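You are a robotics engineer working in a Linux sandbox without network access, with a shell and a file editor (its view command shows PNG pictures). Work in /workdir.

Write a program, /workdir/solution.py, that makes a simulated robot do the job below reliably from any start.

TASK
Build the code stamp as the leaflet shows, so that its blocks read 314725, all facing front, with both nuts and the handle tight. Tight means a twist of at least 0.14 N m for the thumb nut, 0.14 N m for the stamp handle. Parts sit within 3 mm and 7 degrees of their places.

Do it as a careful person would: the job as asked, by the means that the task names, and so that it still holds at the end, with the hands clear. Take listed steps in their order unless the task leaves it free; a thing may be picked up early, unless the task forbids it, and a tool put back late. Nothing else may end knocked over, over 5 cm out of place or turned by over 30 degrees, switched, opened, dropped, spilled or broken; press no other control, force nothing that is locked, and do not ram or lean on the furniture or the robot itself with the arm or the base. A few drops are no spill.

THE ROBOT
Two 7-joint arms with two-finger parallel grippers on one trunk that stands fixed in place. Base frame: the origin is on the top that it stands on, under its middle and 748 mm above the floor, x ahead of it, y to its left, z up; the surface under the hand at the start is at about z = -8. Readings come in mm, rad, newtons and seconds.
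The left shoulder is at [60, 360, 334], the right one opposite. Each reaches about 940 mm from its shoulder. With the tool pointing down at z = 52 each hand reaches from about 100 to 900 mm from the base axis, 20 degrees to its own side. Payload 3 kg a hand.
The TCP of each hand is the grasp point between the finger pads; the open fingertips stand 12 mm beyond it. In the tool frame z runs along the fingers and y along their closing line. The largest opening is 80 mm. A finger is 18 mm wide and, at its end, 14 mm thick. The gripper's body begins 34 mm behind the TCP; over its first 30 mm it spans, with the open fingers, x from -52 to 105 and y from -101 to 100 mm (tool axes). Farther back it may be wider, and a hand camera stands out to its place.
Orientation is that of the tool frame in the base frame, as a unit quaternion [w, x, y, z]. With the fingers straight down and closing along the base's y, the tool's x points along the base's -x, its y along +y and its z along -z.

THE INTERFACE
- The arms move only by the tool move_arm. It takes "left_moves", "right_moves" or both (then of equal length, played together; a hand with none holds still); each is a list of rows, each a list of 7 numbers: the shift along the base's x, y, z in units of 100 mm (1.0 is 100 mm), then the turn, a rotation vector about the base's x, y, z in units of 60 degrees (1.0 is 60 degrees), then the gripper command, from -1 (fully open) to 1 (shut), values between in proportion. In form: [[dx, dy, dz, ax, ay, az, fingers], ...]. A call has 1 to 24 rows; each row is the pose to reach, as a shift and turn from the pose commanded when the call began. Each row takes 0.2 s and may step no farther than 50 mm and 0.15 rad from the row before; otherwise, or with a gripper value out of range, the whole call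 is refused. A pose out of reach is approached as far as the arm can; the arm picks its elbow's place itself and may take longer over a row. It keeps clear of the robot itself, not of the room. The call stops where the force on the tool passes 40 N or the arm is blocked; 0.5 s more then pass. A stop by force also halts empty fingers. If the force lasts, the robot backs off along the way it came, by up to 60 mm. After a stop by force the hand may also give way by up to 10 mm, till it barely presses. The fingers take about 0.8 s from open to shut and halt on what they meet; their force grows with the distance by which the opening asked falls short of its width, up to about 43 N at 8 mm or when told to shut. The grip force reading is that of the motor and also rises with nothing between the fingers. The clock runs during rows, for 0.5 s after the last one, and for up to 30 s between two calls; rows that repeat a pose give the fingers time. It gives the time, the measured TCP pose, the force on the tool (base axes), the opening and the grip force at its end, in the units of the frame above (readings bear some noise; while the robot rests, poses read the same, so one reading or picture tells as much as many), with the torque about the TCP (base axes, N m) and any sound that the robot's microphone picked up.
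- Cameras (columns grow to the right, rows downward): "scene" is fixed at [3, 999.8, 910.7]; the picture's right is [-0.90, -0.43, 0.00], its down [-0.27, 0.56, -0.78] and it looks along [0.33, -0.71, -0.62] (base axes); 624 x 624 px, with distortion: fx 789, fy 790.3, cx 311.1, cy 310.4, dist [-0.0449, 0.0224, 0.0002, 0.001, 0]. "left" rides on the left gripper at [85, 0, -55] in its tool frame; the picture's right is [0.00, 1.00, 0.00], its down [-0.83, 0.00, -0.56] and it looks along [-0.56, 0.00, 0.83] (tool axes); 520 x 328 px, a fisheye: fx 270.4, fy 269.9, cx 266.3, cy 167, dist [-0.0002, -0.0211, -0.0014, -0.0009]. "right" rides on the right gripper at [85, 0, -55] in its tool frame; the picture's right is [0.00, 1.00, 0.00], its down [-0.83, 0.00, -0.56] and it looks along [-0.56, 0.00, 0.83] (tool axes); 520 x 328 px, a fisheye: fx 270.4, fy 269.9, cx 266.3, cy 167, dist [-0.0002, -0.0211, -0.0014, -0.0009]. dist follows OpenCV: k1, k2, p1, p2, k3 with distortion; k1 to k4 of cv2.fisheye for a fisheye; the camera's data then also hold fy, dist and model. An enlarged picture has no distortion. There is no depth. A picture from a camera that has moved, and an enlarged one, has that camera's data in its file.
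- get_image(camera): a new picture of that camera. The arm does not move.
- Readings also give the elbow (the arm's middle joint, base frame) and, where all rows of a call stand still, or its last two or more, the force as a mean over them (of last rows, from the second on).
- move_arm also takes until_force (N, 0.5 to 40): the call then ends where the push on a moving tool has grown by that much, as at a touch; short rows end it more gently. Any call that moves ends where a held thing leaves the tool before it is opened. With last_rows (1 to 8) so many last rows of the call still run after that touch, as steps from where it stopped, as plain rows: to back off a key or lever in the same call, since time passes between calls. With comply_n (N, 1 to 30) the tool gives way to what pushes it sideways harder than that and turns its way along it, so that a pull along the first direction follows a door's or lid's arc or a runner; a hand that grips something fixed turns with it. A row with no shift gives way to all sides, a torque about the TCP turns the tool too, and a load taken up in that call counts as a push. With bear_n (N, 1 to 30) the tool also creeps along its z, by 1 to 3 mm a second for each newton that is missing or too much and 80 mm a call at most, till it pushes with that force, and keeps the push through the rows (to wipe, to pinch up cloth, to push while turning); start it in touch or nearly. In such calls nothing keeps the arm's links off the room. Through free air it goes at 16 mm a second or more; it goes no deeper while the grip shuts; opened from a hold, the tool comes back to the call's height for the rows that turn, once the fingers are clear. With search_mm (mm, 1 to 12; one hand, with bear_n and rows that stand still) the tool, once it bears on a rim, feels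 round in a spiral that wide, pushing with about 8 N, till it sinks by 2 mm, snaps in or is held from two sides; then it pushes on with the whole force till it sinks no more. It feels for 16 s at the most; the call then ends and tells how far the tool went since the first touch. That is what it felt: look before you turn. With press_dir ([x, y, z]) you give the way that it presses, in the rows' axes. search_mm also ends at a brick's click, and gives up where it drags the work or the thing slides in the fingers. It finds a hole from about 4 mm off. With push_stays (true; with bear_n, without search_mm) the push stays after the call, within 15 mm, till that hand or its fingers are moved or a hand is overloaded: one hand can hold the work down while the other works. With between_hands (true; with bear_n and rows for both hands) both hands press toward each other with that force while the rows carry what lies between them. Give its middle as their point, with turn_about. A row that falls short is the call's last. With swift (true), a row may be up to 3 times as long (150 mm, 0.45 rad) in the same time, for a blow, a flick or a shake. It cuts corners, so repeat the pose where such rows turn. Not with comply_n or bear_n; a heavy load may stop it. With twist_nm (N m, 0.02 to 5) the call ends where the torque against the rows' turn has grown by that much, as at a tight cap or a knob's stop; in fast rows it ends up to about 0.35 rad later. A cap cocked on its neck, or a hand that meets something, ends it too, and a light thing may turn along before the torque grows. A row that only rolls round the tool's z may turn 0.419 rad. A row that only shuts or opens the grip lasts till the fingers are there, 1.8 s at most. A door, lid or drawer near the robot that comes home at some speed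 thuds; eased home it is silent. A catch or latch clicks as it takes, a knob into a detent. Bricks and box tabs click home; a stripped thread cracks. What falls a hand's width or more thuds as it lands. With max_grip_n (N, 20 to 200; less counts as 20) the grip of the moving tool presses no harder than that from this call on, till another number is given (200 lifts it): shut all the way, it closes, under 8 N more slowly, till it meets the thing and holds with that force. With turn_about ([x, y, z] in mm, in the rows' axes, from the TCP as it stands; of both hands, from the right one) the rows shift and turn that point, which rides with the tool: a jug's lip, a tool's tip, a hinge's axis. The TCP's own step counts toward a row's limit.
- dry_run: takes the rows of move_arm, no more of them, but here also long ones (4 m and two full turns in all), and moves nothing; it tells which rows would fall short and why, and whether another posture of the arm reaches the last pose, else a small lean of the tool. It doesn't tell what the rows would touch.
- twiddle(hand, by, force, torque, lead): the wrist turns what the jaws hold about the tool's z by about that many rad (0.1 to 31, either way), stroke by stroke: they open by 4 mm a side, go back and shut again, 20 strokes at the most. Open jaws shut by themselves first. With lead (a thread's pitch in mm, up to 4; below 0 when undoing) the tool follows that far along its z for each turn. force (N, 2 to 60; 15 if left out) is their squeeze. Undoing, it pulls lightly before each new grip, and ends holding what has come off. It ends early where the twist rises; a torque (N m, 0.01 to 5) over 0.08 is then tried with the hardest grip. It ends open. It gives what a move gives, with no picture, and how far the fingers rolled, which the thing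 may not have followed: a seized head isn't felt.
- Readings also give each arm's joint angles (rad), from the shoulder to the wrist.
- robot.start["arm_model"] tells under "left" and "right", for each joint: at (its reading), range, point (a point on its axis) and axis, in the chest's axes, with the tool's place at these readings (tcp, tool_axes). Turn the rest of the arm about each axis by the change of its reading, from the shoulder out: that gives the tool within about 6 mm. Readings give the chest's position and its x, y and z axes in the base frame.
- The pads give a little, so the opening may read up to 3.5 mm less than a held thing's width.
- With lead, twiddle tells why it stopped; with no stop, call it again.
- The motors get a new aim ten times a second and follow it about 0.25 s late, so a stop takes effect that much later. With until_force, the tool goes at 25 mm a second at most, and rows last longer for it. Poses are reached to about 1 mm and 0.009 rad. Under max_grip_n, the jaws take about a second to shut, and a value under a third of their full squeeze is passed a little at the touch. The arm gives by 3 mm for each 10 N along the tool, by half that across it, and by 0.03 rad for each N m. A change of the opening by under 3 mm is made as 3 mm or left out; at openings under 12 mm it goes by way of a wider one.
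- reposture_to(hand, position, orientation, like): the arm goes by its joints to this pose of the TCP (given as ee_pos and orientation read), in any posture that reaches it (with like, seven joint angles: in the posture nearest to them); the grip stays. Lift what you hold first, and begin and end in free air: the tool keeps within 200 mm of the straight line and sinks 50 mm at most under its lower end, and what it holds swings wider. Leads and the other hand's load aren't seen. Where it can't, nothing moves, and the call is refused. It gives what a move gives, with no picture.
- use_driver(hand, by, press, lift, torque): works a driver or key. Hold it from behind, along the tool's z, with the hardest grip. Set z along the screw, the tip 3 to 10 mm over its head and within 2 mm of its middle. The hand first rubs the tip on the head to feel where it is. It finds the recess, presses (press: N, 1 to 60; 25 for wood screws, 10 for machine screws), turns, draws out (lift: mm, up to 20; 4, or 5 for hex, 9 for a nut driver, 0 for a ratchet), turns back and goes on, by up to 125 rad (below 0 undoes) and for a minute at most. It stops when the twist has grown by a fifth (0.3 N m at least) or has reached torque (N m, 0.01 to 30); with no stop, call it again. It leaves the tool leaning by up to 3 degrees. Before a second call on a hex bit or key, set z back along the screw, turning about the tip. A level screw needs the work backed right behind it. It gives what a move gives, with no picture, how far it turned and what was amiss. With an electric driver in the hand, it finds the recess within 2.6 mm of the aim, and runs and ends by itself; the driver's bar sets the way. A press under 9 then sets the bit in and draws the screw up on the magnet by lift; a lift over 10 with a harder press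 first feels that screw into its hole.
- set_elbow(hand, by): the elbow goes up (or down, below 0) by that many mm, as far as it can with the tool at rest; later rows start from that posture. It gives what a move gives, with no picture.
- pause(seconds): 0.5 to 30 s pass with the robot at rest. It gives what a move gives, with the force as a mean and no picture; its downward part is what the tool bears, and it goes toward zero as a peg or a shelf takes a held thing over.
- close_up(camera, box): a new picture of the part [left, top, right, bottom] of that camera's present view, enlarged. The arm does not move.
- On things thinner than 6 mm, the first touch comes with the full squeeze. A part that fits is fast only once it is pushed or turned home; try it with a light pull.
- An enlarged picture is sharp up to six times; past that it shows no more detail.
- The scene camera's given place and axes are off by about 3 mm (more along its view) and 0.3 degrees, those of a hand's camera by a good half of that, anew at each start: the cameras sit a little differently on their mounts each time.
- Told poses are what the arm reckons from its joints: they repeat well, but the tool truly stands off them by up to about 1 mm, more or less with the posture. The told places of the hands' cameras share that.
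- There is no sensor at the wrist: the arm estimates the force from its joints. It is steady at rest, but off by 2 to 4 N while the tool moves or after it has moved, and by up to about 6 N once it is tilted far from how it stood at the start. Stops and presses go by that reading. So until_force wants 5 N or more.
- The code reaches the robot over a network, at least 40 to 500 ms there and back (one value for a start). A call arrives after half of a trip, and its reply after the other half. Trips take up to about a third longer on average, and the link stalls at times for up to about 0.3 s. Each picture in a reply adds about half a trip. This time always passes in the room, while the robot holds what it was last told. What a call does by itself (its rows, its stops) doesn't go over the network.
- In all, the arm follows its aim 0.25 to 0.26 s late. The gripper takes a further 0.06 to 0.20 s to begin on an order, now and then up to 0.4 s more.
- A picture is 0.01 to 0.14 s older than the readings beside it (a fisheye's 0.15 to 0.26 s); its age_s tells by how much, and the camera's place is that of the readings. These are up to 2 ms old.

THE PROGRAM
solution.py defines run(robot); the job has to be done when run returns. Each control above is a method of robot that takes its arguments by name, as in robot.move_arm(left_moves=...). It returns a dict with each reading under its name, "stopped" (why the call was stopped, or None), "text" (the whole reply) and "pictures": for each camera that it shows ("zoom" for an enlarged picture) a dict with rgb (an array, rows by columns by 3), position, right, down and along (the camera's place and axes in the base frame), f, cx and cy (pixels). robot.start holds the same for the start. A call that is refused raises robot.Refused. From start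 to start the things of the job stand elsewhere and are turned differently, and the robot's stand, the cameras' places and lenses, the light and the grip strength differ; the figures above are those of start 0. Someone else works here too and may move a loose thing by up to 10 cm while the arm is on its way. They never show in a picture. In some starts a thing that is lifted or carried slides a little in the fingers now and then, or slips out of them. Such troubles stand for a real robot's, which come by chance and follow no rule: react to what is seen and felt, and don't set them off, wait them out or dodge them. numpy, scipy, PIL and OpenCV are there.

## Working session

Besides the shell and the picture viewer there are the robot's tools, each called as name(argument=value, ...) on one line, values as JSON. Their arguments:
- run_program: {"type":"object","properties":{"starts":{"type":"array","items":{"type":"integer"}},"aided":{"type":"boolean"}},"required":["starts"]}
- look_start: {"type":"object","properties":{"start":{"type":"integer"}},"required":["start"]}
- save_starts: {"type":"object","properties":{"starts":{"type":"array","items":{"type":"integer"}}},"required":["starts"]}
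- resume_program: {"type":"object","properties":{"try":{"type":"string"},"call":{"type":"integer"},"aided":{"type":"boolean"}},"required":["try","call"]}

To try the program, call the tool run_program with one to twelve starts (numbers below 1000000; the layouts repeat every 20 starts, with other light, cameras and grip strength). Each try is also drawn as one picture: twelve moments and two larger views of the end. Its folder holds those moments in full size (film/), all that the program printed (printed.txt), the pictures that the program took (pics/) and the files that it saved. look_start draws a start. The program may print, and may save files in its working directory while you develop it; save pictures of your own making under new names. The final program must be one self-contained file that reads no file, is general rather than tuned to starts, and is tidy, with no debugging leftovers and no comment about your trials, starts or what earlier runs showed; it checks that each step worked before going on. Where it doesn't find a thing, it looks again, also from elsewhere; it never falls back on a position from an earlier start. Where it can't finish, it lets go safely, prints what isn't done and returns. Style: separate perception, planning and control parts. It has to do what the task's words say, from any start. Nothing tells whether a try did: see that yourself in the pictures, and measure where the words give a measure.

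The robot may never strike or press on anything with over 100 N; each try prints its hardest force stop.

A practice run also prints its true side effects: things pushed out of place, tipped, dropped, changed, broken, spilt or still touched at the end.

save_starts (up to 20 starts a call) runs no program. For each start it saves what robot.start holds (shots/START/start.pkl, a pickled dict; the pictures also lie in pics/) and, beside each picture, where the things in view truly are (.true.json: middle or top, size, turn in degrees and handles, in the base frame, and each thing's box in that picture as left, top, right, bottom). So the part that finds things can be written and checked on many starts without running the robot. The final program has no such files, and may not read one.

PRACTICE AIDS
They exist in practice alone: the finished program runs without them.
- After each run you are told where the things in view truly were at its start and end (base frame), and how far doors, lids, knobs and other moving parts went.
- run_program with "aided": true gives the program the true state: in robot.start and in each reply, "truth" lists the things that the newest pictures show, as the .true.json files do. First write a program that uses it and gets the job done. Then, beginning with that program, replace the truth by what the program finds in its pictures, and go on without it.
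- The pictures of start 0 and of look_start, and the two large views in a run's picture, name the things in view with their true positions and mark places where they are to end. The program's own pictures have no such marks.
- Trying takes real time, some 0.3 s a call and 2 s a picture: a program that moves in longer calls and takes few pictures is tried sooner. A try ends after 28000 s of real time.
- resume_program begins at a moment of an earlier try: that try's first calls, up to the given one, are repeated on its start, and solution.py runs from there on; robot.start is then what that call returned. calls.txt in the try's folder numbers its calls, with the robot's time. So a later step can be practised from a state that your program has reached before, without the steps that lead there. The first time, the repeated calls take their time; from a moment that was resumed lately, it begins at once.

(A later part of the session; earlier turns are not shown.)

```bash
cd /workdir && cat src/30_perception.py
```

```text
# ----------------------------------------------------------------------------
# Perception
# ----------------------------------------------------------------------------

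# Qualities of a pose: known for sure, a fit that needs no second thought, the least that is believed.
CERTAIN, CONVINCING, PLAUSIBLE = 2.0, 0.62, 0.42


def camera_pose(data):
    u, _, v = np.linalg.svd(np.stack([data["right"], data["down"], data["along"]], 1))
    return Pose(u @ v, data["position"])


def disc(radius):
    return cv2.getStructuringElement(cv2.MORPH_ELLIPSE, (2 * int(radius) + 1,) * 2)


def window(image, corner, size, outside=0.0):
    """The part of an image that begins at a corner, which may lie outside it."""
    shift = np.float32([[1, 0, -corner[0]], [0, 1, -corner[1]]])
    return cv2.warpAffine(image, shift, tuple(map(int, size)), borderValue=outside)


def sample(image, pixels):
    """Bilinear samples of an image at an array of (column, row) places."""
    grid = pixels.reshape(len(pixels), -1, 2).astype(np.float32)
    values = cv2.remap(image, grid, None, cv2.INTER_LINEAR, borderMode=cv2.BORDER_REPLICATE)
    return values.reshape(pixels.shape[:-1] + image.shape[2:])


class Picture:
    """An enlarged picture (a plain pinhole view) with the poses of its camera and hand."""

    def __init__(self, data, camera, tool, gap, white):
        self.rgb, self.f, self.centre = data["rgb"], data["f"], np.array([data["cx"], data["cy"]])
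        self.camera, self.tool, self.gap, self.white = camera, tool, gap, white
        self.size = np.array(self.rgb.shape[1::-1])
        self.masks = {}

    def project(self, points):
        local = self.camera.local(points)
        return self.f * local[..., :2] / np.maximum(local[..., 2:], 1.0) + self.centre

    def rays(self, pixels):
        flat = (np.asarray(pixels, float) - self.centre) / self.f
        return unit(np.concatenate([flat, np.ones_like(flat[..., :1])], -1) @ self.camera.R.T)

    def on_level(self, pixels, z):
        rays = self.rays(pixels)
        return self.camera.p + rays * ((z - self.camera.p[2]) / rays[..., 2:])

    def scale_at(self, point):
        """Pixels per mm near a point."""
        return self.f / max(self.camera.local(point)[2], 1.0)

    def contains(self, pixels, margin=0):
        return np.all((pixels >= margin) & (pixels <= self.size - 1 - margin), axis=-1)

    @cached_property
    def colour(self):
        """The smoothed picture with the camera's colour cast taken out."""
        return cv2.GaussianBlur(self.rgb.astype(np.float32) / np.float32(self.white), (0, 0), 0.9)

    @cached_property
    def grey(self):
        return self.colour.mean(-1)

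    @cached_property
    def hsv(self):
        return cv2.cvtColor(cv2.GaussianBlur(self.colour, (0, 0), 0.8), cv2.COLOR_RGB2HSV)

    def painted(self, paint):
        if paint not in self.masks:
            self.masks[paint] = np.float32(paint(self))
        return self.masks[paint]

    @cached_property
    def gripper(self):
        return self.tool, Shape(fingers(self.gap + 2.5))

    def flatten(self, image, plane, half_width, half_depth, scale):
        """The image as it lies on the plane z = 0 of a pose, with +y up; and where it is seen."""
        x = (np.arange(round(2 * half_width * scale)) + 0.5) / scale - half_width
        y = half_depth - (np.arange(round(2 * half_depth * scale)) + 0.5) / scale
        pixels = self.project(plane(np.stack([*np.meshgrid(x, y), np.zeros((len(y), len(x)))], -1)))
        blur = 0.4 * self.scale_at(plane.p) / scale
        if blur > 0.7:
            image = cv2.GaussianBlur(image, (0, 0), blur)
        return sample(image, pixels), self.contains(pixels)

    def silhouette(self, solid, pose, shrink):
        """A solid's outline, filled, in a picture that is smaller by `shrink`; and its corner."""
        hulls = [np.clip((self.project(pose(hull)) + 0.5) / shrink - 0.5, -200, 720) for hull in solid.hulls]
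        corner = np.floor(np.vstack(hulls).min(0))
        mask = np.zeros(np.int32(np.vstack(hulls).max(0) - corner + 2)[::-1], np.uint8)
        for hull in hulls:
            cv2.fillConvexPoly(mask, cv2.convexHull(np.int32((hull - corner) * 16)), 1, shift=4)
        return np.float32(mask), corner


def ramp(values, low, high):
    return np.clip((values - low) / (high - low), 0, 1)


@dataclass(frozen=True)
class Hue:
    """A paint: rates pixels from 0 to 1 by how near they are to a hue (degrees), if vivid enough.

    A glossy part mirrors the room along its outline, where edges count that much without paint.
    """

    hue: float
    spread: float
    vivid: float
    gloss: float = 0.0

    def __call__(self, picture):
        hues, saturation, _ = cv2.split(picture.hsv)
        return (ramp(np.abs(wrap(hues - self.hue)), 1.3 * self.spread, 0.7 * self.spread)
                * ramp(saturation, self.vivid - 0.08, self.vivid + 0.08))


def against_board(picture):
    """The brightness of each pixel over that of the board around it."""
    small = cv2.resize(picture.grey, None, fx=0.125, fy=0.125, interpolation=cv2.INTER_AREA)
    around = np.maximum(cv2.medianBlur(np.uint8(np.clip(small, 1, 255)), 31), 0.9 * np.percentile(small, 70))
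    return picture.grey / cv2.resize(np.float32(around), picture.grey.shape[::-1])


def black_paint(picture):
    return ramp(against_board(picture), 0.82, 0.64) * ramp(picture.hsv[..., 1], 0.4, 0.25)


def find_edges(picture, shape, pose, paint, reach, hiders):
    """Searches across each edge of the model; gives the model's points, the directions of
    search, the pixels found, how clear each find is (0 to 1), and how many there would be
    with nothing in the way."""
    points, normals, kinds = shape.edges(pose.local(picture.camera.p))
    world = pose(points)
    pixels = picture.project(world)
    keep = picture.contains(pixels, 4)
    for place, hider in [picture.gripper, *hiders]:
        if np.linalg.norm(place(hider.middle) - pose(shape.middle)) > hider.radius + shape.radius + 70:
            continue
        local = place.local(world + 0.8 * normals @ pose.R.T)
        sight = unit(place.local(picture.camera.p) - local)
        keep &= ~hider.blocks(local - sight, sight)
    points, normals, kinds, world, pixels = (a[keep] for a in (points, normals, kinds, world, pixels))
    if not len(points):
        return points, pixels, pixels, np.zeros(0), len(keep)

    across = unit(picture.project(world + 0.1 * normals @ pose.R.T) - pixels)
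    along = across[:, ::-1] * [1, -1]
    scale = picture.scale_at(pose.p)
    radius = max(2.0, reach * scale)
    offsets = np.arange(-np.ceil(radius) - 4, np.ceil(radius) + 4.1, 0.5)
    grid = (pixels[:, None, None] + across[:, None, None] * offsets[:, None, None]
            + along[:, None, None] * np.arange(-2, 3)[:, None])
    colours = sample(picture.colour, grid).mean(2)
    change = (colours[:, 8:-4] - colours[:, 4:-8]) / np.sqrt(colours[:, 6:-6].mean(-1, keepdims=True).mean(1, keepdims=True) + 10)
    score = np.linalg.norm(change, axis=-1)
    dark_inside = (kinds == HOLE) | (kinds == OUTLINE) & (paint is black_paint)
    score[dark_inside] *= change[dark_inside].mean(-1) > 0
    if isinstance(paint, Hue):
        painted = sample(picture.painted(paint), grid).mean(2)
        inside = cv2.dilate(painted, np.ones((1, int(2 * scale) + 1), np.uint8), anchor=(int(2 * scale), 0))
        leaves = np.maximum(ramp(inside[:, :-12] - painted[:, 12:], 0, 0.5), paint.gloss)
        score[kinds == OUTLINE] *= leaves[kinds == OUTLINE]
    offsets = offsets[7:-7]
    before, peak, after = score[:, :-2], score[:, 1:-1], score[:, 2:]
    peak = peak * (peak >= np.maximum(before, after))
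    best = np.arange(len(points)), (peak * np.exp(-0.5 * (offsets / radius) ** 2)).argmax(1)
    before, peak, after = before[best], peak[best], after[best]
    shift = 0.25 * (before - after) / np.minimum(before - 2 * peak + after, -1e-6)
    found = pixels + across * (offsets[best[1]] + np.clip(shift, -0.25, 0.25))[:, None]
    clear = ramp(peak, 0.2, 1.0)
    return points, across, found, clear * np.where(kinds == CREASE, 0.5, 1.0), len(keep)


def stiffness(shift, degrees, axes=np.eye(3)):
    """How firmly a pose is known, from its likely shifts and turns about the given axes."""
    spread = np.r_[np.broadcast_to(shift, 3), np.radians(np.broadcast_to(degrees, 3))]
    both = np.kron(np.eye(2), axes)
    return both @ np.diag(spread ** -2.0) @ both.T


def fit(shape, guess, pictures, prior, reach, paint=None, hiders=(), calibrate=False):
    """Fits a model to the edges in pictures, starting within `reach` mm of the truth.

    Gives the pose, the share of the model's edges that were found, and the correction to
    the camera's mount (none unless calibrate is set).
    """
    pose, mount = guess, Pose()
    cameras = [picture.camera for picture in pictures]
    priors = np.zeros((12, 12))
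    priors[:6, :6] = prior
    priors[6:, 6:] = stiffness(2.0, 0.25) if calibrate else stiffness(1e-3, 1e-4)
    support = 0.0
    for span in [*np.geomspace(reach, 0.5, 7), 0.5]:
        slopes, misses, weights, tolerances, total = [], [], [], [], 0
        for picture in pictures:
            points, across, found, clear, count = find_edges(picture, shape, pose, paint, span, hiders)
            total += count
            world = pose(points)
            local = picture.camera.local(world)
            scale = picture.scale_at(pose.p)
            pull = np.c_[across, -(across * local[:, :2]).sum(1) / local[:, 2]] * picture.f / local[:, 2:]
            pull_world = pull @ picture.camera.R.T
            slopes.append(np.c_[pull_world, np.cross(world - pose.p, pull_world), -pull, -np.cross(local, pull)])
            misses.append(((picture.project(world) - found) * across).sum(1))
            weights.append(clear * 0.25 / (0.3 + 0.06 * scale) ** 2)
            tolerances.append(np.full(len(points), max(0.5 * span * scale, 1.0)))
        slopes, misses, weights, tolerances = map(np.concatenate, (slopes, misses, weights, tolerances))
        if len(misses) < 12:
            return guess, 0.0, Pose()
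        offset = np.r_[guess.step_to(pose), Pose().step_to(mount)]
        step = np.zeros(12)
        for _ in range(6):
            trust = weights / (1 + ((misses + slopes @ step) / tolerances) ** 2) ** 2
            step = -np.linalg.solve(slopes.T @ (slopes * trust[:, None]) + priors,
                                    slopes.T @ (trust * misses) + priors @ offset)
        pose = pose.nudged(step[:6])
        hits = (weights > 0) & (np.abs(misses + slopes @ step) < 1.3 * tolerances)
        support = float(hits.sum() / max(len(hits), 0.4 * total))
        if calibrate:
            mount = mount @ Pose().nudged(step[6:])
            for picture, camera in zip(pictures, cameras):
                picture.camera = camera @ mount
    return pose, support, mount


def best_match(image, template, angles):
    """The best place (row, column) and angle of a turned template in an image, and its score."""
    side = int(np.hypot(*template.shape)) | 1
    best = (-1.0, None, None)
    for angle in angles:
        warp = cv2.getRotationMatrix2D((np.array(template.shape[::-1]) - 1) / 2, angle, 1)
        warp[:, 2] += (side - np.array(template.shape[::-1])) / 2
        turned = cv2.warpAffine(template, warp, (side, side), borderMode=cv2.BORDER_REPLICATE)
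        mask = cv2.warpAffine(np.ones_like(template), warp, (side, side))
        padded = cv2.copyMakeBorder(image, *[side // 2] * 4, cv2.BORDER_REFLECT)
        scores = cv2.matchTemplate(padded, turned, cv2.TM_CCOEFF_NORMED, mask=np.float32(mask > 0.9))
        scores[~(np.abs(scores) <= 1)] = 0
        place = np.unravel_index(scores.argmax(), scores.shape)
        best = max(best, (scores[place], place, angle), key=lambda match: match[0])
    return best


def find_frame(picture, centre):
    """Looks for the row of six dark pockets round a place; gives the frame's pose or None."""
    half = 260
    image, seen = picture.flatten(np.log(picture.grey + 5), Pose(p=centre), half, half, 0.5)
    image[~seen] = np.median(image)
    image += np.random.default_rng(0).normal(0, 0.02, image.shape).astype(np.float32)
    template = np.ones((32, 150), np.float32)
    for x in POCKETS_X:
        template[7:25, int(68 + x):int(82 + x)] = 0
    template = cv2.resize(template, None, fx=0.5, fy=0.5, interpolation=cv2.INTER_AREA)
    score, (row, column), yaw = best_match(image, template, range(-180, 0, 3))
    if score < 0.45:
        return None
    middle = picture.project(centre + [2 * column + 1 - half, half - 2 * row - 1, 0])
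    fits = [fit(FRAME, Pose(turn("z", yaw), picture.on_level(middle, centre[2] + dz)), [picture],
                stiffness(10, (0.3, 0.3, 3)), 4.0) for dz in (-12, 0, 12)]
    pose, support, _ = max(fits, key=lambda result: result[1])
    return pose if support > 0.5 else None


def board_white(picture, frame):
    """The colour cast of a picture, from the bare grey board behind the frame."""
    patch, seen = picture.flatten(picture.rgb, frame @ Pose(p=[0, 60, BOARD_Z]), 90, 50, 0.5)
    colour = np.median(patch[seen], axis=0)
    return colour / colour.mean()


@dataclass(eq=False)
class Part:
    """One loose part: what it looks like, where it belongs in the frame, and where it is."""

    name: str
    kind: Kind
    paint: object
    place: Pose = None
    digit: str = None
    pose: Pose = None

    @property
    def shape(self):
        return self.kind.shape

    @property
    def middle(self):
        return self.pose(self.shape.middle)


def kit_parts():
    """The parts in the leaflet's order, and the two spare blocks."""
    paints = {"3": Hue(43, 12, 0.4), "1": Hue(-1, 11, 0.35), "4": Hue(124, 40, 0.2),
              "7": Hue(270, 28, 0.2), "2": Hue(18, 10, 0.45), "5": Hue(218, 28, 0.28)}
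    brass = Hue(38, 14, 0.35)
    wanted = [Part(f"block {digit}", BLOCKS, paints[digit], Pose(p=[x, 0, -0.9]), digit)
              for digit, x in zip(CODE, POCKETS_X)]
    wanted.append(Part("back plate", PLATES, black_paint, Pose(p=[0, 0, PLATE_TOP])))
    wanted += [Part(f"{side} thumb nut", NUTS, brass, Pose(p=[x, 0, PLATE_TOP + 7.5]))
               for side, x in zip(("left", "right"), POSTS_X)]
    wanted.append(Part("handle", HANDLES, Hue(32, 20, 0.28, gloss=0.5), Pose(p=[0, 0, PLATE_TOP])))
    return wanted, [Part("block 6", BLOCKS, Hue(335, 18, 0.2)), Part("block 0", BLOCKS, None)]


class Cover:
    """Rates outlines of a part in a picture: +1 for each mm2 of its paint, -1 for each without."""

    UNSEEN = -0.25

    def __init__(self, picture, part, near, hiders, floor=-np.inf):
        """Hiders that stay under the height `floor` are left out."""
        self.picture, self.shape = picture, part.shape
        self.shrink = max(1, int(picture.scale_at(near) / 1.4))
        self.scale = picture.scale_at(near) / self.shrink
        paint = cv2.resize(picture.painted(part.paint), None, fx=1 / self.shrink, fy=1 / self.shrink,
                           interpolation=cv2.INTER_AREA)
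        self.seen = np.ones_like(paint)
        for pose, shape in [picture.gripper, *hiders]:
            for solid in shape.solids:
                corners = pose(np.vstack(solid.hulls))
                if picture.camera.local(corners)[:, 2].min() > 10 and corners[:, 2].max() > floor:
                    mask, corner = picture.silhouette(solid, pose, self.shrink)
                    behind = window(mask, -corner, paint.shape[::-1]) > 0
                    same_paint = paint[behind].sum() > 0.6 * behind.sum()
                    self.seen[behind & (same_paint | (paint < 0.5))] = 0
        self.paint = cv2.morphologyEx(paint * self.seen, cv2.MORPH_CLOSE, disc(2.5 * self.scale))
        self.seen = np.maximum(self.seen, self.paint)
        self.worth = 2 * self.paint - self.seen + self.UNSEEN * (1 - self.seen)

    def gains(self, pose, reach):
        """The outline's worth at all shifts of up to `reach` mm."""
        mask, corner = self.picture.silhouette(self.shape, pose, self.shrink)
        pad = int(reach * self.scale)
        around = window(self.worth, corner - pad, np.array(mask.shape[::-1]) + 2 * pad, self.UNSEEN)
        return cv2.matchTemplate(around, mask, cv2.TM_CCORR) / self.scale ** 2

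    def gain(self, pose):
        return self.gains(pose, 0).item()

    def share(self, pose):
        """How far the outline is painted, where it is in sight, and a ring round it isn't."""
        mask, corner = self.picture.silhouette(self.shape, pose, self.shrink)
        pad = int(12 * self.scale)
        mask = np.pad(mask, pad)
        ring = cv2.dilate(mask, disc(pad)) - cv2.dilate(mask, disc(pad // 2))
        paint, seen = (window(image, corner - pad, mask.shape[::-1]) for image in (self.paint, self.seen))
        inside = (paint * mask).sum() / max((seen * mask).sum(), 0.4 * mask.sum(), 1)
        outside = (paint * ring).sum() / max(ring.sum(), 1)
        return float(inside * (1 - ramp(outside, 0.2, 0.7)))

    def best_ray(self, pose, reach):
        """The ray on which the part's middle covers most, if it keeps its orientation."""
        gains = self.gains(pose, reach)
        shift = np.array(np.unravel_index(gains.argmax(), gains.shape)[::-1]) - len(gains) // 2
        return self.picture.rays(self.picture.project(pose(self.shape.middle)) + shift * self.shrink)

    def blobs(self, level):
        """Places on a level where patches of the part's paint lie."""
        patches = cv2.morphologyEx(np.uint8(self.paint > 0.6), cv2.MORPH_OPEN, disc(4 * self.scale))
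        _, _, stats, centres = cv2.connectedComponentsWithStats(patches)
        areas = stats[1:, cv2.CC_STAT_AREA] / self.scale ** 2
        sized = (areas > 6 * self.shape.radius) & (areas < 300 * self.shape.radius)
        return self.picture.on_level((centres[1:][sized] + 0.5) * self.shrink, level)


def resting_orientations(kind):
    """For each face that a part can rest on, its orientations all round."""
    step = int(np.degrees(5.5 / kind.shape.radius))
    return [[turn("z", yaw) @ swing(unit(up), UP) for yaw in range(0, 1 if kind.pitch and not up[1] else 360, step)]
            for up in kind.rests]


def resting_height(shape, R):
    """How high the middle of a shape is when its lowest point touches a level top."""
    return -((shape.corners - shape.middle) @ R[2]).min()


def outline_guesses(covers, orientations, near, reach, level):
    """A pose for each orientation that best covers the paint in all pictures; the best first."""
    shape, guesses = covers[0].shape, []
    for R in orientations:
        pose = Pose(R, near - R @ shape.middle)
        normal = 1e-3 * np.outer(UP, UP)
        target = normal @ UP * (level + resting_height(shape, R))
        for cover in covers:
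            ray = cover.best_ray(pose, reach)
            across = np.eye(3) - np.outer(ray, ray)
            normal, target = normal + across, target + across @ cover.picture.camera.p
        guesses.append(pose.shifted(np.linalg.solve(normal, target) - near))
    return sorted(guesses, key=lambda guess: -sum(cover.gain(guess) for cover in covers))


def distinct(shape, poses, count):
    """The first few poses that don't fill nearly the same space."""
    kept = []
    for pose in poses:
        if len(kept) < count and all(shape.distance(other.local(pose(shape.corners))).max() > 2.5 for other in kept):
            kept.append(pose)
    return kept


def best_fit(part, covers, guesses, prior, hiders, reach=None):
    """The best of the fits from several guesses, and its quality (0 to 1)."""
    pictures = [cover.picture for cover in covers]
    reach = reach or max(2.5, part.shape.radius / 15)
    fits = [fit(part.shape, guess, pictures, prior, reach, part.paint, hiders)[:2] for guess in guesses]
    rated = [(pose, support * min(cover.share(pose) for cover in covers)) for pose, support in fits]
    return max(rated, key=lambda result: result[1])


def tidied(kind, pose):
    """A round part's pose with its x axis level."""
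    if not kind.pitch:
        return pose
    axis = pose.R[:, 2]
    return Pose(turn("z", heading(axis) + 90) @ turn("x", angle_between(axis, UP)), pose.p)


def spot(part, picture, frame, hiders):
    """All poses, with their quality, in which a part may be lying in a wide picture."""
    level = frame([0, 0, BOARD_Z])[2]
    if part.paint is None:
        return spot_by_print(picture, level, hiders)
    cover = Cover(picture, part, picture.on_level(picture.size / 2, level), hiders)
    found = []
    for near in cover.blobs(level + 14):
        if BOARD.distance(frame.local(near) * [1, 1, 0] + UP * BOARD_Z) > (1 if part.kind is PLATES else 80):
            continue
        guesses = [outline_guesses([cover], orientations, near, 0.6 * part.shape.radius,
                                   level + 10 * (part.kind is PLATES))[0]
                   for orientations in resting_orientations(part.kind)]
        guesses = [guess for guess in guesses if cover.share(guess) > 0.6]
        if guesses:
            found.append(best_fit(part, [cover], guesses, stiffness((4, 4, 1), (2, 2, 10)), hiders))
    return [(tidied(part.kind, pose), quality) for pose, quality in found]


def spot_by_print(picture, level, hiders):
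    """The white block, which has no colour to go by: the black 0 on its top."""
    centre, half = picture.on_level(picture.size / 2, level + 32), 160
    image, seen = picture.flatten(np.log(picture.grey + 5), Pose(p=centre), half, half, 1)
    image[~seen | (picture.flatten(picture.hsv[..., 1], Pose(p=centre), half, half, 1)[0] > 0.25)] = np.median(image)
    image += np.random.default_rng(0).normal(0, 0.05, image.shape).astype(np.float32)
    template = cv2.GaussianBlur(np.pad(1 - DIGITS["0"], ((1, 1), (2, 2)), constant_values=1), (0, 0), 0.6)
    score, (row, column), yaw = best_match(image, template, range(0, 360, 12))
    pose = Pose(turn("z", yaw), centre + [column + 0.5 - half, half - row - 0.5, -16])
    return [(pose, score - 0.25)] if score > 0.8 else []


def cover_round(picture, part, pose, hiders):
    """A cover for a part that is thought to be near a pose."""
    return Cover(picture, part, pose(part.shape.middle), hiders, pose(part.shape.corners)[:, 2].min() + 2)


def measure(part, pictures, sighting, level, hiders):
    """The pose of a part in close pictures from several sides, however it lies; and its quality."""
    covers = [cover_round(picture, part, sighting, hiders) for picture in pictures]
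    near = sighting(part.shape.middle)
    guesses = [sighting] + [outline_guesses(covers, orientations, near, 22, level)[0]
                            for orientations in resting_orientations(part.kind)]
    pose, quality = best_fit(part, covers, guesses, stiffness(3, 8), hiders)
    if quality < CONVINCING:
        rng = np.random.default_rng(0)
        guesses, near = [pose, *guesses], pose(part.shape.middle)
        for spread in (0.5, 0.25, 0.12, 0.05):
            tried = [from_rotvec(rng.normal(0, spread, 3) * (k > 0)) @ guess.R
                     for guess in distinct(part.shape, guesses, 5) for k in range(40)]
            guesses = outline_guesses(covers, tried, near, 12, level)
            near = guesses[0](part.shape.middle)
        other = best_fit(part, covers, distinct(part.shape, guesses, 4), stiffness(3, 10), hiders)
        if other[1] > quality + 0.04:
            pose, quality = other
    pose = tidied(part.kind, pose)
    if pose.tilt < 8:
        levelled = Pose(swing(pose.R[:, 2], UP) @ pose.R, pose.p)
        other = best_fit(part, covers, [levelled], stiffness(2, (0.02, 0.02, 3)), hiders, 1.5)
        if other[1] > quality - 0.12:
            pose, quality = other
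    return tidied(part.kind, pose), quality


def remeasure(part, picture, pose, hiders):
    """The pose of a part that is thought to be within a few mm of a pose; and its quality."""
    return best_fit(part, [cover_round(picture, part, pose, hiders)], [pose], stiffness((2, 2, 1), 2), hiders, 2.5)


def measure_on_axis(part, picture, pose, hiders):
    """The pose of a part that can only have moved up or down; and its quality."""
    guesses = [pose.raised(dz) for dz in (0, 2.5)]
    return best_fit(part, [cover_round(picture, part, pose, hiders)], guesses, stiffness((0.3, 0.3, 3), 0.3), hiders)


def measure_held(part, picture, held, hiders):
    """The part's pose in the tool's frame, after it may have slid between the pads."""
    tool = picture.tool
    before = tool @ held
    cover = Cover(picture, part, before(part.shape.middle), ())
    slid = [(tool @ Pose(turn("y", pitch), [x, 0, 3]) @ Pose(p=[0, 0, -3]) @ held).raised(-drop)
            for pitch in np.linspace(-1, 1, 9) * np.degrees(8 / part.shape.radius)
            for x in (-2.5, 0, 2.5) for drop in (0, 2, 4, 6, 8, 10)]
    slid.sort(key=lambda pose: -cover.gain(pose))
    straight = [before.raised(-drop) for drop in (0, 3, 6)]
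    pose, quality = best_fit(part, [cover], straight, stiffness((0.5, 0.3, 3), (0.4, 0.5, 0.4), tool.R), hiders, 2)
    loose = best_fit(part, [cover], distinct(part.shape, slid, 3), stiffness((2, 0.5, 3), (1, 4, 1), tool.R), hiders, 2)
    if loose[1] > quality + 0.08:
        pose, quality = loose
    return tool.inverse() @ pose, quality


def read_block(picture, pose):
    """The digit on top of a block, whether the pose has its front right, and how sure that is."""
    top, _ = picture.flatten(picture.colour, pose @ Pose(p=[0, 0, 16]), 7.5, 11.5, 4)
    ground = np.median(np.vstack([top[:, :4], top[:, -4:]]).reshape(-1, 3), axis=0)
    ink = np.float32(np.linalg.norm(top / top.sum(-1, keepdims=True).clip(1) - ground / ground.sum(), axis=-1))
    scores = {(digit, forward): cv2.matchTemplate(
        ink, cv2.resize(glyph if forward else glyph[::-1, ::-1], None, fx=4, fy=4), cv2.TM_CCOEFF_NORMED).max()
        for digit, glyph in DIGITS.items() for forward in (True, False)}
    best = max(scores, key=scores.get)
    return *best, scores[best]


def overlap(shape, pose, other):
    """Whether a shape in a pose would take up the same space as another part."""
    middle = pose(shape.middle)
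    return min(other.shape.distance(other.pose.local(middle)), shape.distance(pose.local(other.middle))) < 3


class Bench:
    """What is known of the work: the frame, the parts fitted to it and sightings of the others."""

    def __init__(self, frame):
        self.frame = frame
        self.wanted, spares = kit_parts()
        self.parts = self.wanted + spares
        self.fitted, self.sightings = [], []

    @property
    def level(self):
        return self.frame([0, 0, BOARD_Z])[2]

    @property
    def loose(self):
        return [part for part in self.parts if part not in self.fitted]

    def things(self, but=()):
        """Poses and shapes of the frame and of the parts whose places are known."""
        known = [(part.pose, part.shape) for part in self.parts if part.pose is not None and part not in but]
        return known if FRAME in but else [(self.frame, FRAME), *known]

    def settle(self):
        """Gives each loose part its best sighting that no better one contradicts."""
        for part in self.parts:
            part.pose = self.frame @ part.place if part in self.fitted else None
        for quality, part, pose in sorted(self.sightings, key=lambda sighting: -sighting[0]):
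            others = [other for other in self.parts if other.pose is not None and quality < CERTAIN]
            if part.pose is None and not any(overlap(part.shape, pose, other) for other in others):
                part.pose = pose

    def forget(self, part):
        """The part is no longer where it was thought to be."""
        self.sightings = [(quality, seen, pose) for quality, seen, pose in self.sightings
                          if part.pose is None or seen.paint is not part.paint or not overlap(seen.shape, pose, part)]
        self.settle()

    def pin(self, part, pose):
        """The part is known to be in this pose."""
        self.sightings = [sighting for sighting in self.sightings if sighting[1] is not part]
        self.sightings.append((CERTAIN, part, pose))
        if part in self.fitted:
            part.place = self.frame.inverse() @ pose
        self.settle()

    def fix(self, part, pose):
        """The part has been fitted to the frame."""
        part.place = self.frame.inverse() @ pose
        self.fitted.append(part)
        self.settle()

    def survey(self, picture):
        """Replaces the sightings within a wide picture by what it shows."""
        def shown(part, pose):
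            return picture.contains(picture.project(pose(part.shape.corners)), 10).all()

        hiders = self.things(but=self.loose)
        self.sightings = [sighting for sighting in self.sightings if not shown(*sighting[1:])]
        self.sightings += [(quality, part, pose) for part in self.loose
                           for pose, quality in spot(part, picture, self.frame, hiders) if quality > PLAUSIBLE]
        self.settle()
```

```bash
cd /workdir && cat src/40_planning.py src/50_control.py
```

```text
# ----------------------------------------------------------------------------
# Planning
# ----------------------------------------------------------------------------

def tool_axes(yaw, lean=0.0):
    """Fingers down, camera looking along `yaw`; a positive lean lifts the camera's side."""
    return turn("z", yaw) @ turn("y", lean) @ DOWN


def split_axes(R):
    """A tool orientation as its yaw and its lean (a rotation vector in the yawed axes)."""
    lean = swing(-UP, R[:, 2]) if R[2, 2] > -1 + 1e-10 else np.eye(3)
    yawed = lean.T @ R @ DOWN
    return heading(yawed[:, 0]), yawed.T @ to_rotvec(lean)


def easy_yaw(arm, pose):
    """The yaw that puts the last joint in the middle of its range, at the place of a pose."""
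    return heading(pose([0, 0, -WRIST]) - arm.shoulder) + 45 * arm.sense


def sweep(arm, start, end, tuck=0.0):
    """Waypoints from one pose to another: round the shoulder, and within the wrist's range.

    Half way, the hand is drawn towards the shoulder by `tuck` mm.
    """
    ends = []
    for pose, roll in ((start, arm.roll if start.gap_to(arm.aim)[1] < 1 else 0), (end, 0)):
        reach = pose.p - arm.shoulder
        yaw, lean = split_axes(pose.R)
        easy = easy_yaw(arm, pose) + roll
        ends.append([np.hypot(*reach[:2]), heading(reach), pose.p[2], easy + wrap(yaw - easy), *lean])
    ends = np.array(ends)
    count = 1 + int(max(start.gap_to(end)[0] / 70, start.gap_to(end)[1] / 30, np.ptp(ends[:, 3]) / 30))
    waypoints = []
    for k, (radius, azimuth, z, yaw, *lean) in enumerate(np.linspace(*ends, count + 1)[1:], 1):
        place = arm.shoulder + turn("z", azimuth) @ [radius - tuck * np.sin(np.pi * k / count), 0, 0]
        waypoints.append(Pose(turn("z", yaw) @ from_rotvec(lean) @ DOWN, [place[0], place[1], z]))
    return waypoints


def paced(waypoints, step):
    """Rows along the waypoints, at most `step` mm apart, that start and end gently."""
    moves = [a.step_to(b) for a, b in zip(waypoints[:-1], waypoints[1:])]
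    lengths = [max(np.linalg.norm(m[:3]) / step, np.linalg.norm(m[3:]) / 0.135, 1e-6) for m in moves]
    marks = np.r_[0, np.cumsum(lengths)]
    speeds = np.r_[0.3, 0.7, np.ones(max(0, int(np.ceil(marks[-1] - 2)))), 0.7, 0.3]
    rows = []
    for done in np.cumsum(speeds) / speeds.sum() * marks[-1]:
        k = min(np.searchsorted(marks, done, "right") - 1, len(moves) - 1)
        rows.append(waypoints[k].nudged(moves[k] * (done - marks[k]) / lengths[k]))
    return rows


def arm_points(arm, tool):
    """Points on the wrist and the lower forearm for a pose of the tool, with the elbow up."""
    flange = wrist = tool([0, 0, -WRIST])
    for _ in range(3):
        span = np.clip(np.linalg.norm(wrist - arm.shoulder), 100, UPPER_ARM + FOREARM - 1)
        along = unit(wrist - arm.shoulder)
        foot = (span ** 2 + UPPER_ARM ** 2 - FOREARM ** 2) / (2 * span)
        elbow = arm.shoulder + foot * along + np.sqrt(UPPER_ARM ** 2 - foot ** 2) * unit(UP - along[2] * along)
        forearm = unit(elbow - wrist)
        axis = unit(np.cross(forearm, tool.R[:, 2]))
        wrist = flange + 88 * np.cross(tool.R[:, 2], axis)
    centres = [wrist + side * axis + up * forearm for side, up in
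               ((-10, 0), (30, 0), (75, 0), (65, 60), (45, 120), (10, 180), (0, 240))]
    return (np.array([*centres, (wrist + flange) / 2])[:, None] + 60 * LOWER_BALL).reshape(-1, 3)


class Terrain:
    """A height map of the bench and the parts on it; and columns (place, radius) to keep out of."""

    HALF = 700

    def __init__(self, frame, things, columns):
        self.frame, self.columns, self.grown = frame, columns, {}
        hulls = [frame.local(pose(hull)) for pose, shape in things for hull in shape.hulls]
        self.heights = np.full((2 * self.HALF, 2 * self.HALF), TABLE_Z, np.float32)
        for hull in sorted(hulls, key=lambda hull: hull[:, 2].max()):
            outline = cv2.convexHull(np.int32(np.round(hull[:, :2]) + self.HALF))
            cv2.fillConvexPoly(self.heights, outline, float(hull[:, 2].max()))

    def room(self, points, margin):
        """How far points are above all that lies within `margin` mm of them."""
        if margin not in self.grown:
            self.grown[margin] = cv2.dilate(self.heights, disc(margin))
        local = self.frame.local(points)
        cells = np.clip(np.round(local[:, :2]).astype(int) + self.HALF, 0, 2 * self.HALF - 1)
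        return (local[:, 2] - self.grown[margin][cells[:, 1], cells[:, 0]]).min()

    def slack(self, arm, tool, opening, margin):
        """How far the robot could sink from a pose before it comes too close to something."""
        hand = tool(HAND_POINTS)
        if any(np.linalg.norm((hand - place)[:, :2], axis=1).min() < radius for place, radius in self.columns):
            return -np.inf
        return min(self.room(tool(finger_points(opening)), margin) - 1.0,
                   self.room(hand, margin + 3) - 3.0,
                   self.room(arm_points(arm, tool), 12) - 5.0)


def clear_of(frame, tool, load=()):
    """The pose, raised if need be so that hand and load pass over anything loose on the board."""
    lowest = frame.local(tool(np.vstack([HAND_POINTS, finger_points(80), *load])))[:, 2].min()
    return tool.raised(max(0.0, CLEAR_Z - lowest))


def routes(arm, terrain, start, end, load=()):
    """Lists of waypoints up from one pose, over the bench and down to another; the plainest first."""
    first, last = (clear_of(terrain.frame, pose, load) for pose in (start, end))
    steep = []
    for tuck in (0, -60, 70, 140):
        path = [clear_of(terrain.frame, pose, load) for pose in sweep(arm, first, last, tuck)]
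        lifts = [max(0.0, -terrain.slack(arm, pose, 80, 12), *(10 - terrain.room(pose(points), 15) for points in load))
                 for pose in path]
        if max(lifts) < 150:
            steep.append([first, *(pose.raised(lift) for pose, lift in zip(path, lifts)), end])
        if max(lifts) < 40:
            yield steep.pop()
    yield from steep


def viewpoints(arm, terrain, target, stances, skew):
    """Poses of the tool for a look at a target, the easiest first, all turned by `skew` degrees.

    A stance is the camera's distance, its slant from the vertical and the tool's lean.
    """
    for (distance, slant, lean), aside in product(stances, (0, 50, 25, -25, 75, 100, -50, 130, -80)):
        yaw = heading(target - arm.shoulder) + arm.sense * aside + skew
        R = tool_axes(yaw, lean)
        eye = target + turn("z", yaw) @ turn("y", -slant) @ (UP * distance)
        pose = clear_of(terrain.frame, Pose(R, eye - R @ arm.mount.p))
        if terrain.slack(arm, pose, 80, 6) > 0:
            yield pose


def strain(arm, tool):
    """How awkward a pose is for an arm; infinite where the wrist can't turn so far."""
    roll = abs(wrap(split_axes(tool.R)[0] - easy_yaw(arm, tool)))
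    reach = np.linalg.norm((tool([0, 0, -WRIST]) - arm.shoulder)[:2])
    lean = angle_between(tool.R[:, 2], -UP)
    return np.inf if roll > 158 or lean > 68 else (roll / 110) ** 2 + ((reach - 480) / 200) ** 2 + (lean / 50) ** 2


def way_out(tool):
    """The steepest direction in which the fingers can leave a part without touching it."""
    return unit(UP - tool.R[2, 1] * tool.R[:, 1])


@dataclass
class Grip:
    """A way to hold a part: the tool's pose in the part's frame."""

    tool: Pose
    width: float
    cost: float

    @property
    def opening(self):
        return self.width + 12


@dataclass
class Transfer:
    """A part is taken by a grip and put in a pose: its place in the stamp, or one on the board."""

    grip: Grip
    target: Pose
    final: bool
    cost: float


def free_grips(arm, terrain, part, slants, margin):
    """The grips that the hand has room for on a part as it lies, the best first."""
    kind, found = part.kind, []
    for (angle, width), slant, (rank, (height, depth)) in product(kind.sides, slants, enumerate(kind.holds)):
        R = tool_axes(angle - 90, slant)
        grip = Grip(Pose(R, UP * height - depth * R[:, 2]), width, rank + (width < kind.sides[0][1]))
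        tool = part.pose @ grip.tool
        grip.cost += strain(arm, tool) + (tool.R[2, 1] / 0.1) ** 2
        if grip.cost < 40 and terrain.slack(arm, tool, grip.opening, margin) > 0:
            found.append(grip)
    return sorted(found, key=lambda grip: grip.cost)


def final_transfers(arm, around_part, around_goal, part, goal, margin):
    """Ways to take a part straight to its place."""
    transfers = []
    for grip in free_grips(arm, around_part, part, [0], margin):
        if grip.width == part.kind.sides[0][1]:
            targets = [goal @ Pose(turn("z", spin)) for spin in part.kind.spins]
            costs = [strain(arm, target @ grip.tool) for target in targets]
            for k in np.argsort(costs)[:6:2 if part.kind.pitch else 1]:
                if costs[k] < np.inf and around_goal.slack(arm, targets[k] @ grip.tool, grip.opening, 1) > 0:
                    transfers.append(Transfer(grip, targets[k], True, grip.cost + costs[k]))
    return transfers


def clearings(terrain, kind):
    """Spots on the bare board with room for a part and the fingers round it."""
    patch = Box([-max(45, kind.shape.radius + 15), -45, 0], [max(45, kind.shape.radius + 15), 45, 0]).surface(5.0)
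    spots = [np.array([x, y, BOARD_Z]) for x, y in product(range(-180, 181, 60), (75, 110, -75))]
    return [terrain.frame(spot) for spot in spots if terrain.room(terrain.frame(patch + spot), 1) > -1]


def set_downs(arm, terrain, kind, grip, margin):
    """Ways to let a held part go on the board: upright if that can be done, else on its side."""
    held, frame, spots = grip.tool.inverse(), terrain.frame, clearings(terrain, kind)
    level = frame([0, 0, BOARD_Z])[2]
    for (face, up), ease in product(enumerate(kind.rests[:3]), {0, kind.topple / 2, kind.topple}):
        tip = to_rotvec(swing(DOWN @ held.R @ unit(up), UP))
        leaning = from_rotvec(tip - unit(tip) * min(np.radians(ease), np.linalg.norm(tip))) @ DOWN
        if angle_between(leaning[:, 2], -UP) > 68 or (face and ease):
            continue
        R = leaning @ held.R
        pose = Pose(R, UP * resting_height(kind.shape, R) - R @ kind.shape.middle)
        tool = pose @ grip.tool
        drop = max(0, 1.5 - tool(finger_points(grip.opening))[:, 2].min(), 3.5 - tool(HAND_POINTS)[:, 2].min())
        if drop > kind.topple / 7:
            continue
        transfers = []
        for spot, yaw in product(spots, range(0, 360, 20)):
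            target = Pose(turn("z", yaw), [*spot[:2], level + drop]) @ pose
            askew = 0 if kind.pitch else abs(wrap(target.yaw - frame.yaw)) / 90
            cost = strain(arm, target @ grip.tool) + 20 * (face > 0) + ease / 20 + askew + (spot[0] < frame.p[0])
            transfers.append(Transfer(grip, target, False, grip.cost + cost))
        for transfer in sorted(transfers, key=lambda transfer: transfer.cost)[:30]:
            if transfer.cost < np.inf and terrain.slack(arm, transfer.target @ grip.tool, grip.opening, margin) > 0:
                yield transfer


def relocations(arm, terrain, part, margin):
    """Ways to move a part to a clearing, standing it up if it has fallen over."""
    transfers = []
    for grip in free_grips(arm, terrain, part, range(-165, 181, 5), margin)[:60]:
        transfers += islice(set_downs(arm, terrain, part.kind, grip, margin), 4)
    return transfers


# ----------------------------------------------------------------------------
# Control
# ----------------------------------------------------------------------------

class Setback(Exception):
    """A step didn't work out; it may be tried again."""


class Defeat(Exception):
    """The job can't be finished."""


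class Link:
    """The robot and its newest readings."""

    def __init__(self, robot):
        self.robot, self.reading = robot, robot.start

    def call(self, control, **arguments):
        try:
            reply = getattr(self.robot, control)(**arguments)
        except self.robot.Refused as refusal:
            raise Setback(f"{control} was refused: {refusal}") from refusal
        if "left_ee_pos" in reply:
            self.reading = reply
        return reply


class Arm:
    """One arm with its gripper and camera. Keeps track of the pose last commanded."""

    def __init__(self, link, side):
        self.link, self.side = link, side
        self.sense = -1 if side == "left" else 1
        start = link.robot.start
        self.model = start["arm_model"][side]
        self.shoulder = np.array(start["chest position"]) + self.model["point"][0]
        self.rest = Pose(tool_axes(0), [360, -600 * self.sense, 400])
        self.lens = start["pictures"][side]
        self.mount = self.pose.inverse() @ camera_pose(self.lens)
        self.correction, self.white = Pose(), np.ones(3)
        self.aim, self.aim_checks = self.pose, 3
        self.opening = 80.0

    def read(self, name):
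        return np.array(self.link.reading[f"{self.side}_{name}"], float)

    @property
    def pose(self):
        w, x, y, z = self.read("orientation")
        return Pose(Rotation.from_quat([x, y, z, w]).as_matrix(), self.read("ee_pos"))

    @property
    def gap(self):
        return float(self.read("finger_gap"))

    @property
    def force(self):
        return self.read("ft_force")

    @property
    def roll(self):
        """How far (degrees of yaw) the last joint is from the middle of its range."""
        return -self.sense * np.degrees(self.read("joint angles")[6] - np.mean(self.model["range"][6]))

    def rows(self, poses):
        steps = [self.aim.step_to(pose) / np.repeat([100, np.pi / 3], 3) for pose in poses]
        return {f"{self.side}_moves": [[*map(float, step), 1 - self.opening / 40] for step in steps]}

    def lose_aim(self):
        self.aim, self.aim_checks = self.pose, 0

    def follow(self, poses, **options):
        """Goes through the poses, one row each; gives the reason for a stop, or None."""
        for first in range(0, len(poses), 20):
            batch = poses[first:first + 20]
            stopped = self.link.call("move_arm", **self.rows(batch), **options)["stopped"]
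            distance, angle = batch[-1].gap_to(self.pose)
            if stopped or "bear_n" in options or distance > 8 or angle > 3:
                self.lose_aim()
                return stopped or (None if "bear_n" in options else "fell short")
            self.aim = batch[-1]
            if not options:
                self.aim_checks += 1
                self.aim = self.aim.nudged(self.aim.step_to(self.pose) / min(self.aim_checks, 6))
        return None

    def move(self, *waypoints, step=40.0):
        """Moves through free air."""
        stopped = self.follow(paced([self.aim, *waypoints], step))
        if stopped:
            raise Setback(f"the {self.side} arm was stopped: {stopped}")

    def feel(self, target, force, step):
        """Creeps towards a pose until something is touched; gives how far short it stopped."""
        move = self.aim.step_to(target)
        count = 1 + int(np.linalg.norm(move[:3]) / step)
        self.follow([self.aim.nudged(move * (k + 1) / count) for k in range(count)], until_force=force)
        return self.pose.gap_to(target)[0]

    def reaches(self, waypoints):
        reply = self.link.call("dry_run", **self.rows(waypoints))
        return "fall short" not in reply["text"]

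    def reposture(self, joints):
        """Takes the posture nearest to the given joint angles, with the hand ending where it is."""
        self.link.call("reposture_to", hand=self.side, position=self.read("ee_pos").tolist(),
                       orientation=self.read("orientation").tolist(), like=joints)
        self.lose_aim()

    def set_opening(self, opening):
        self.opening = float(np.clip(opening, 0, 80))
        self.link.call("move_arm", **self.rows([self.aim]))

    def twiddle(self, turns, pitch, **options):
        """Screws what is between the fingers; gives the turns made and the reason for a stop."""
        reply = self.link.call("twiddle", hand=self.side, by=float(2 * np.pi * turns), lead=pitch, **options)
        self.lose_aim()
        self.opening = self.gap
        return reply["fingers rolled"] / (2 * np.pi), reply["stopped"]

    def turn_against(self, torque):
        """Turns the hand slowly clockwise, up to a torque; gives whether that was reached."""
        poses = [self.aim @ Pose(turn("z", degrees)) for degrees in range(3, 55, 3)]
        return "torque grew" in (self.follow(poses, twist_nm=torque) or "")

    def holds(self, width):
        return self.opening == 0 and width - 4 < self.gap < width + 3

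    def look(self, points):
        """An enlarged picture of the given points, taken at rest."""
        self.link.call("pause", seconds=0.5)
        local = (self.pose @ self.mount).local(points)
        radial = np.linalg.norm(local[:, :2], axis=1, keepdims=True)
        pixels = self.lens["f"] * np.arctan2(radial, local[:, 2:]) * local[:, :2] / np.maximum(radial, 1e-6)
        pixels += [self.lens["cx"], self.lens["cy"]]
        size = np.array(self.lens["rgb"].shape[1::-1])
        low = np.clip(pixels.min(0), 0, size - 80)
        high = np.clip(pixels.max(0), low + 30, size)
        data = self.link.call("close_up", camera=self.side, box=[*map(int, low), *map(int, high)])
        data = data["pictures"]["zoom"]
        return Picture(data, camera_pose(data) @ self.correction, self.pose, self.gap, self.white)
```

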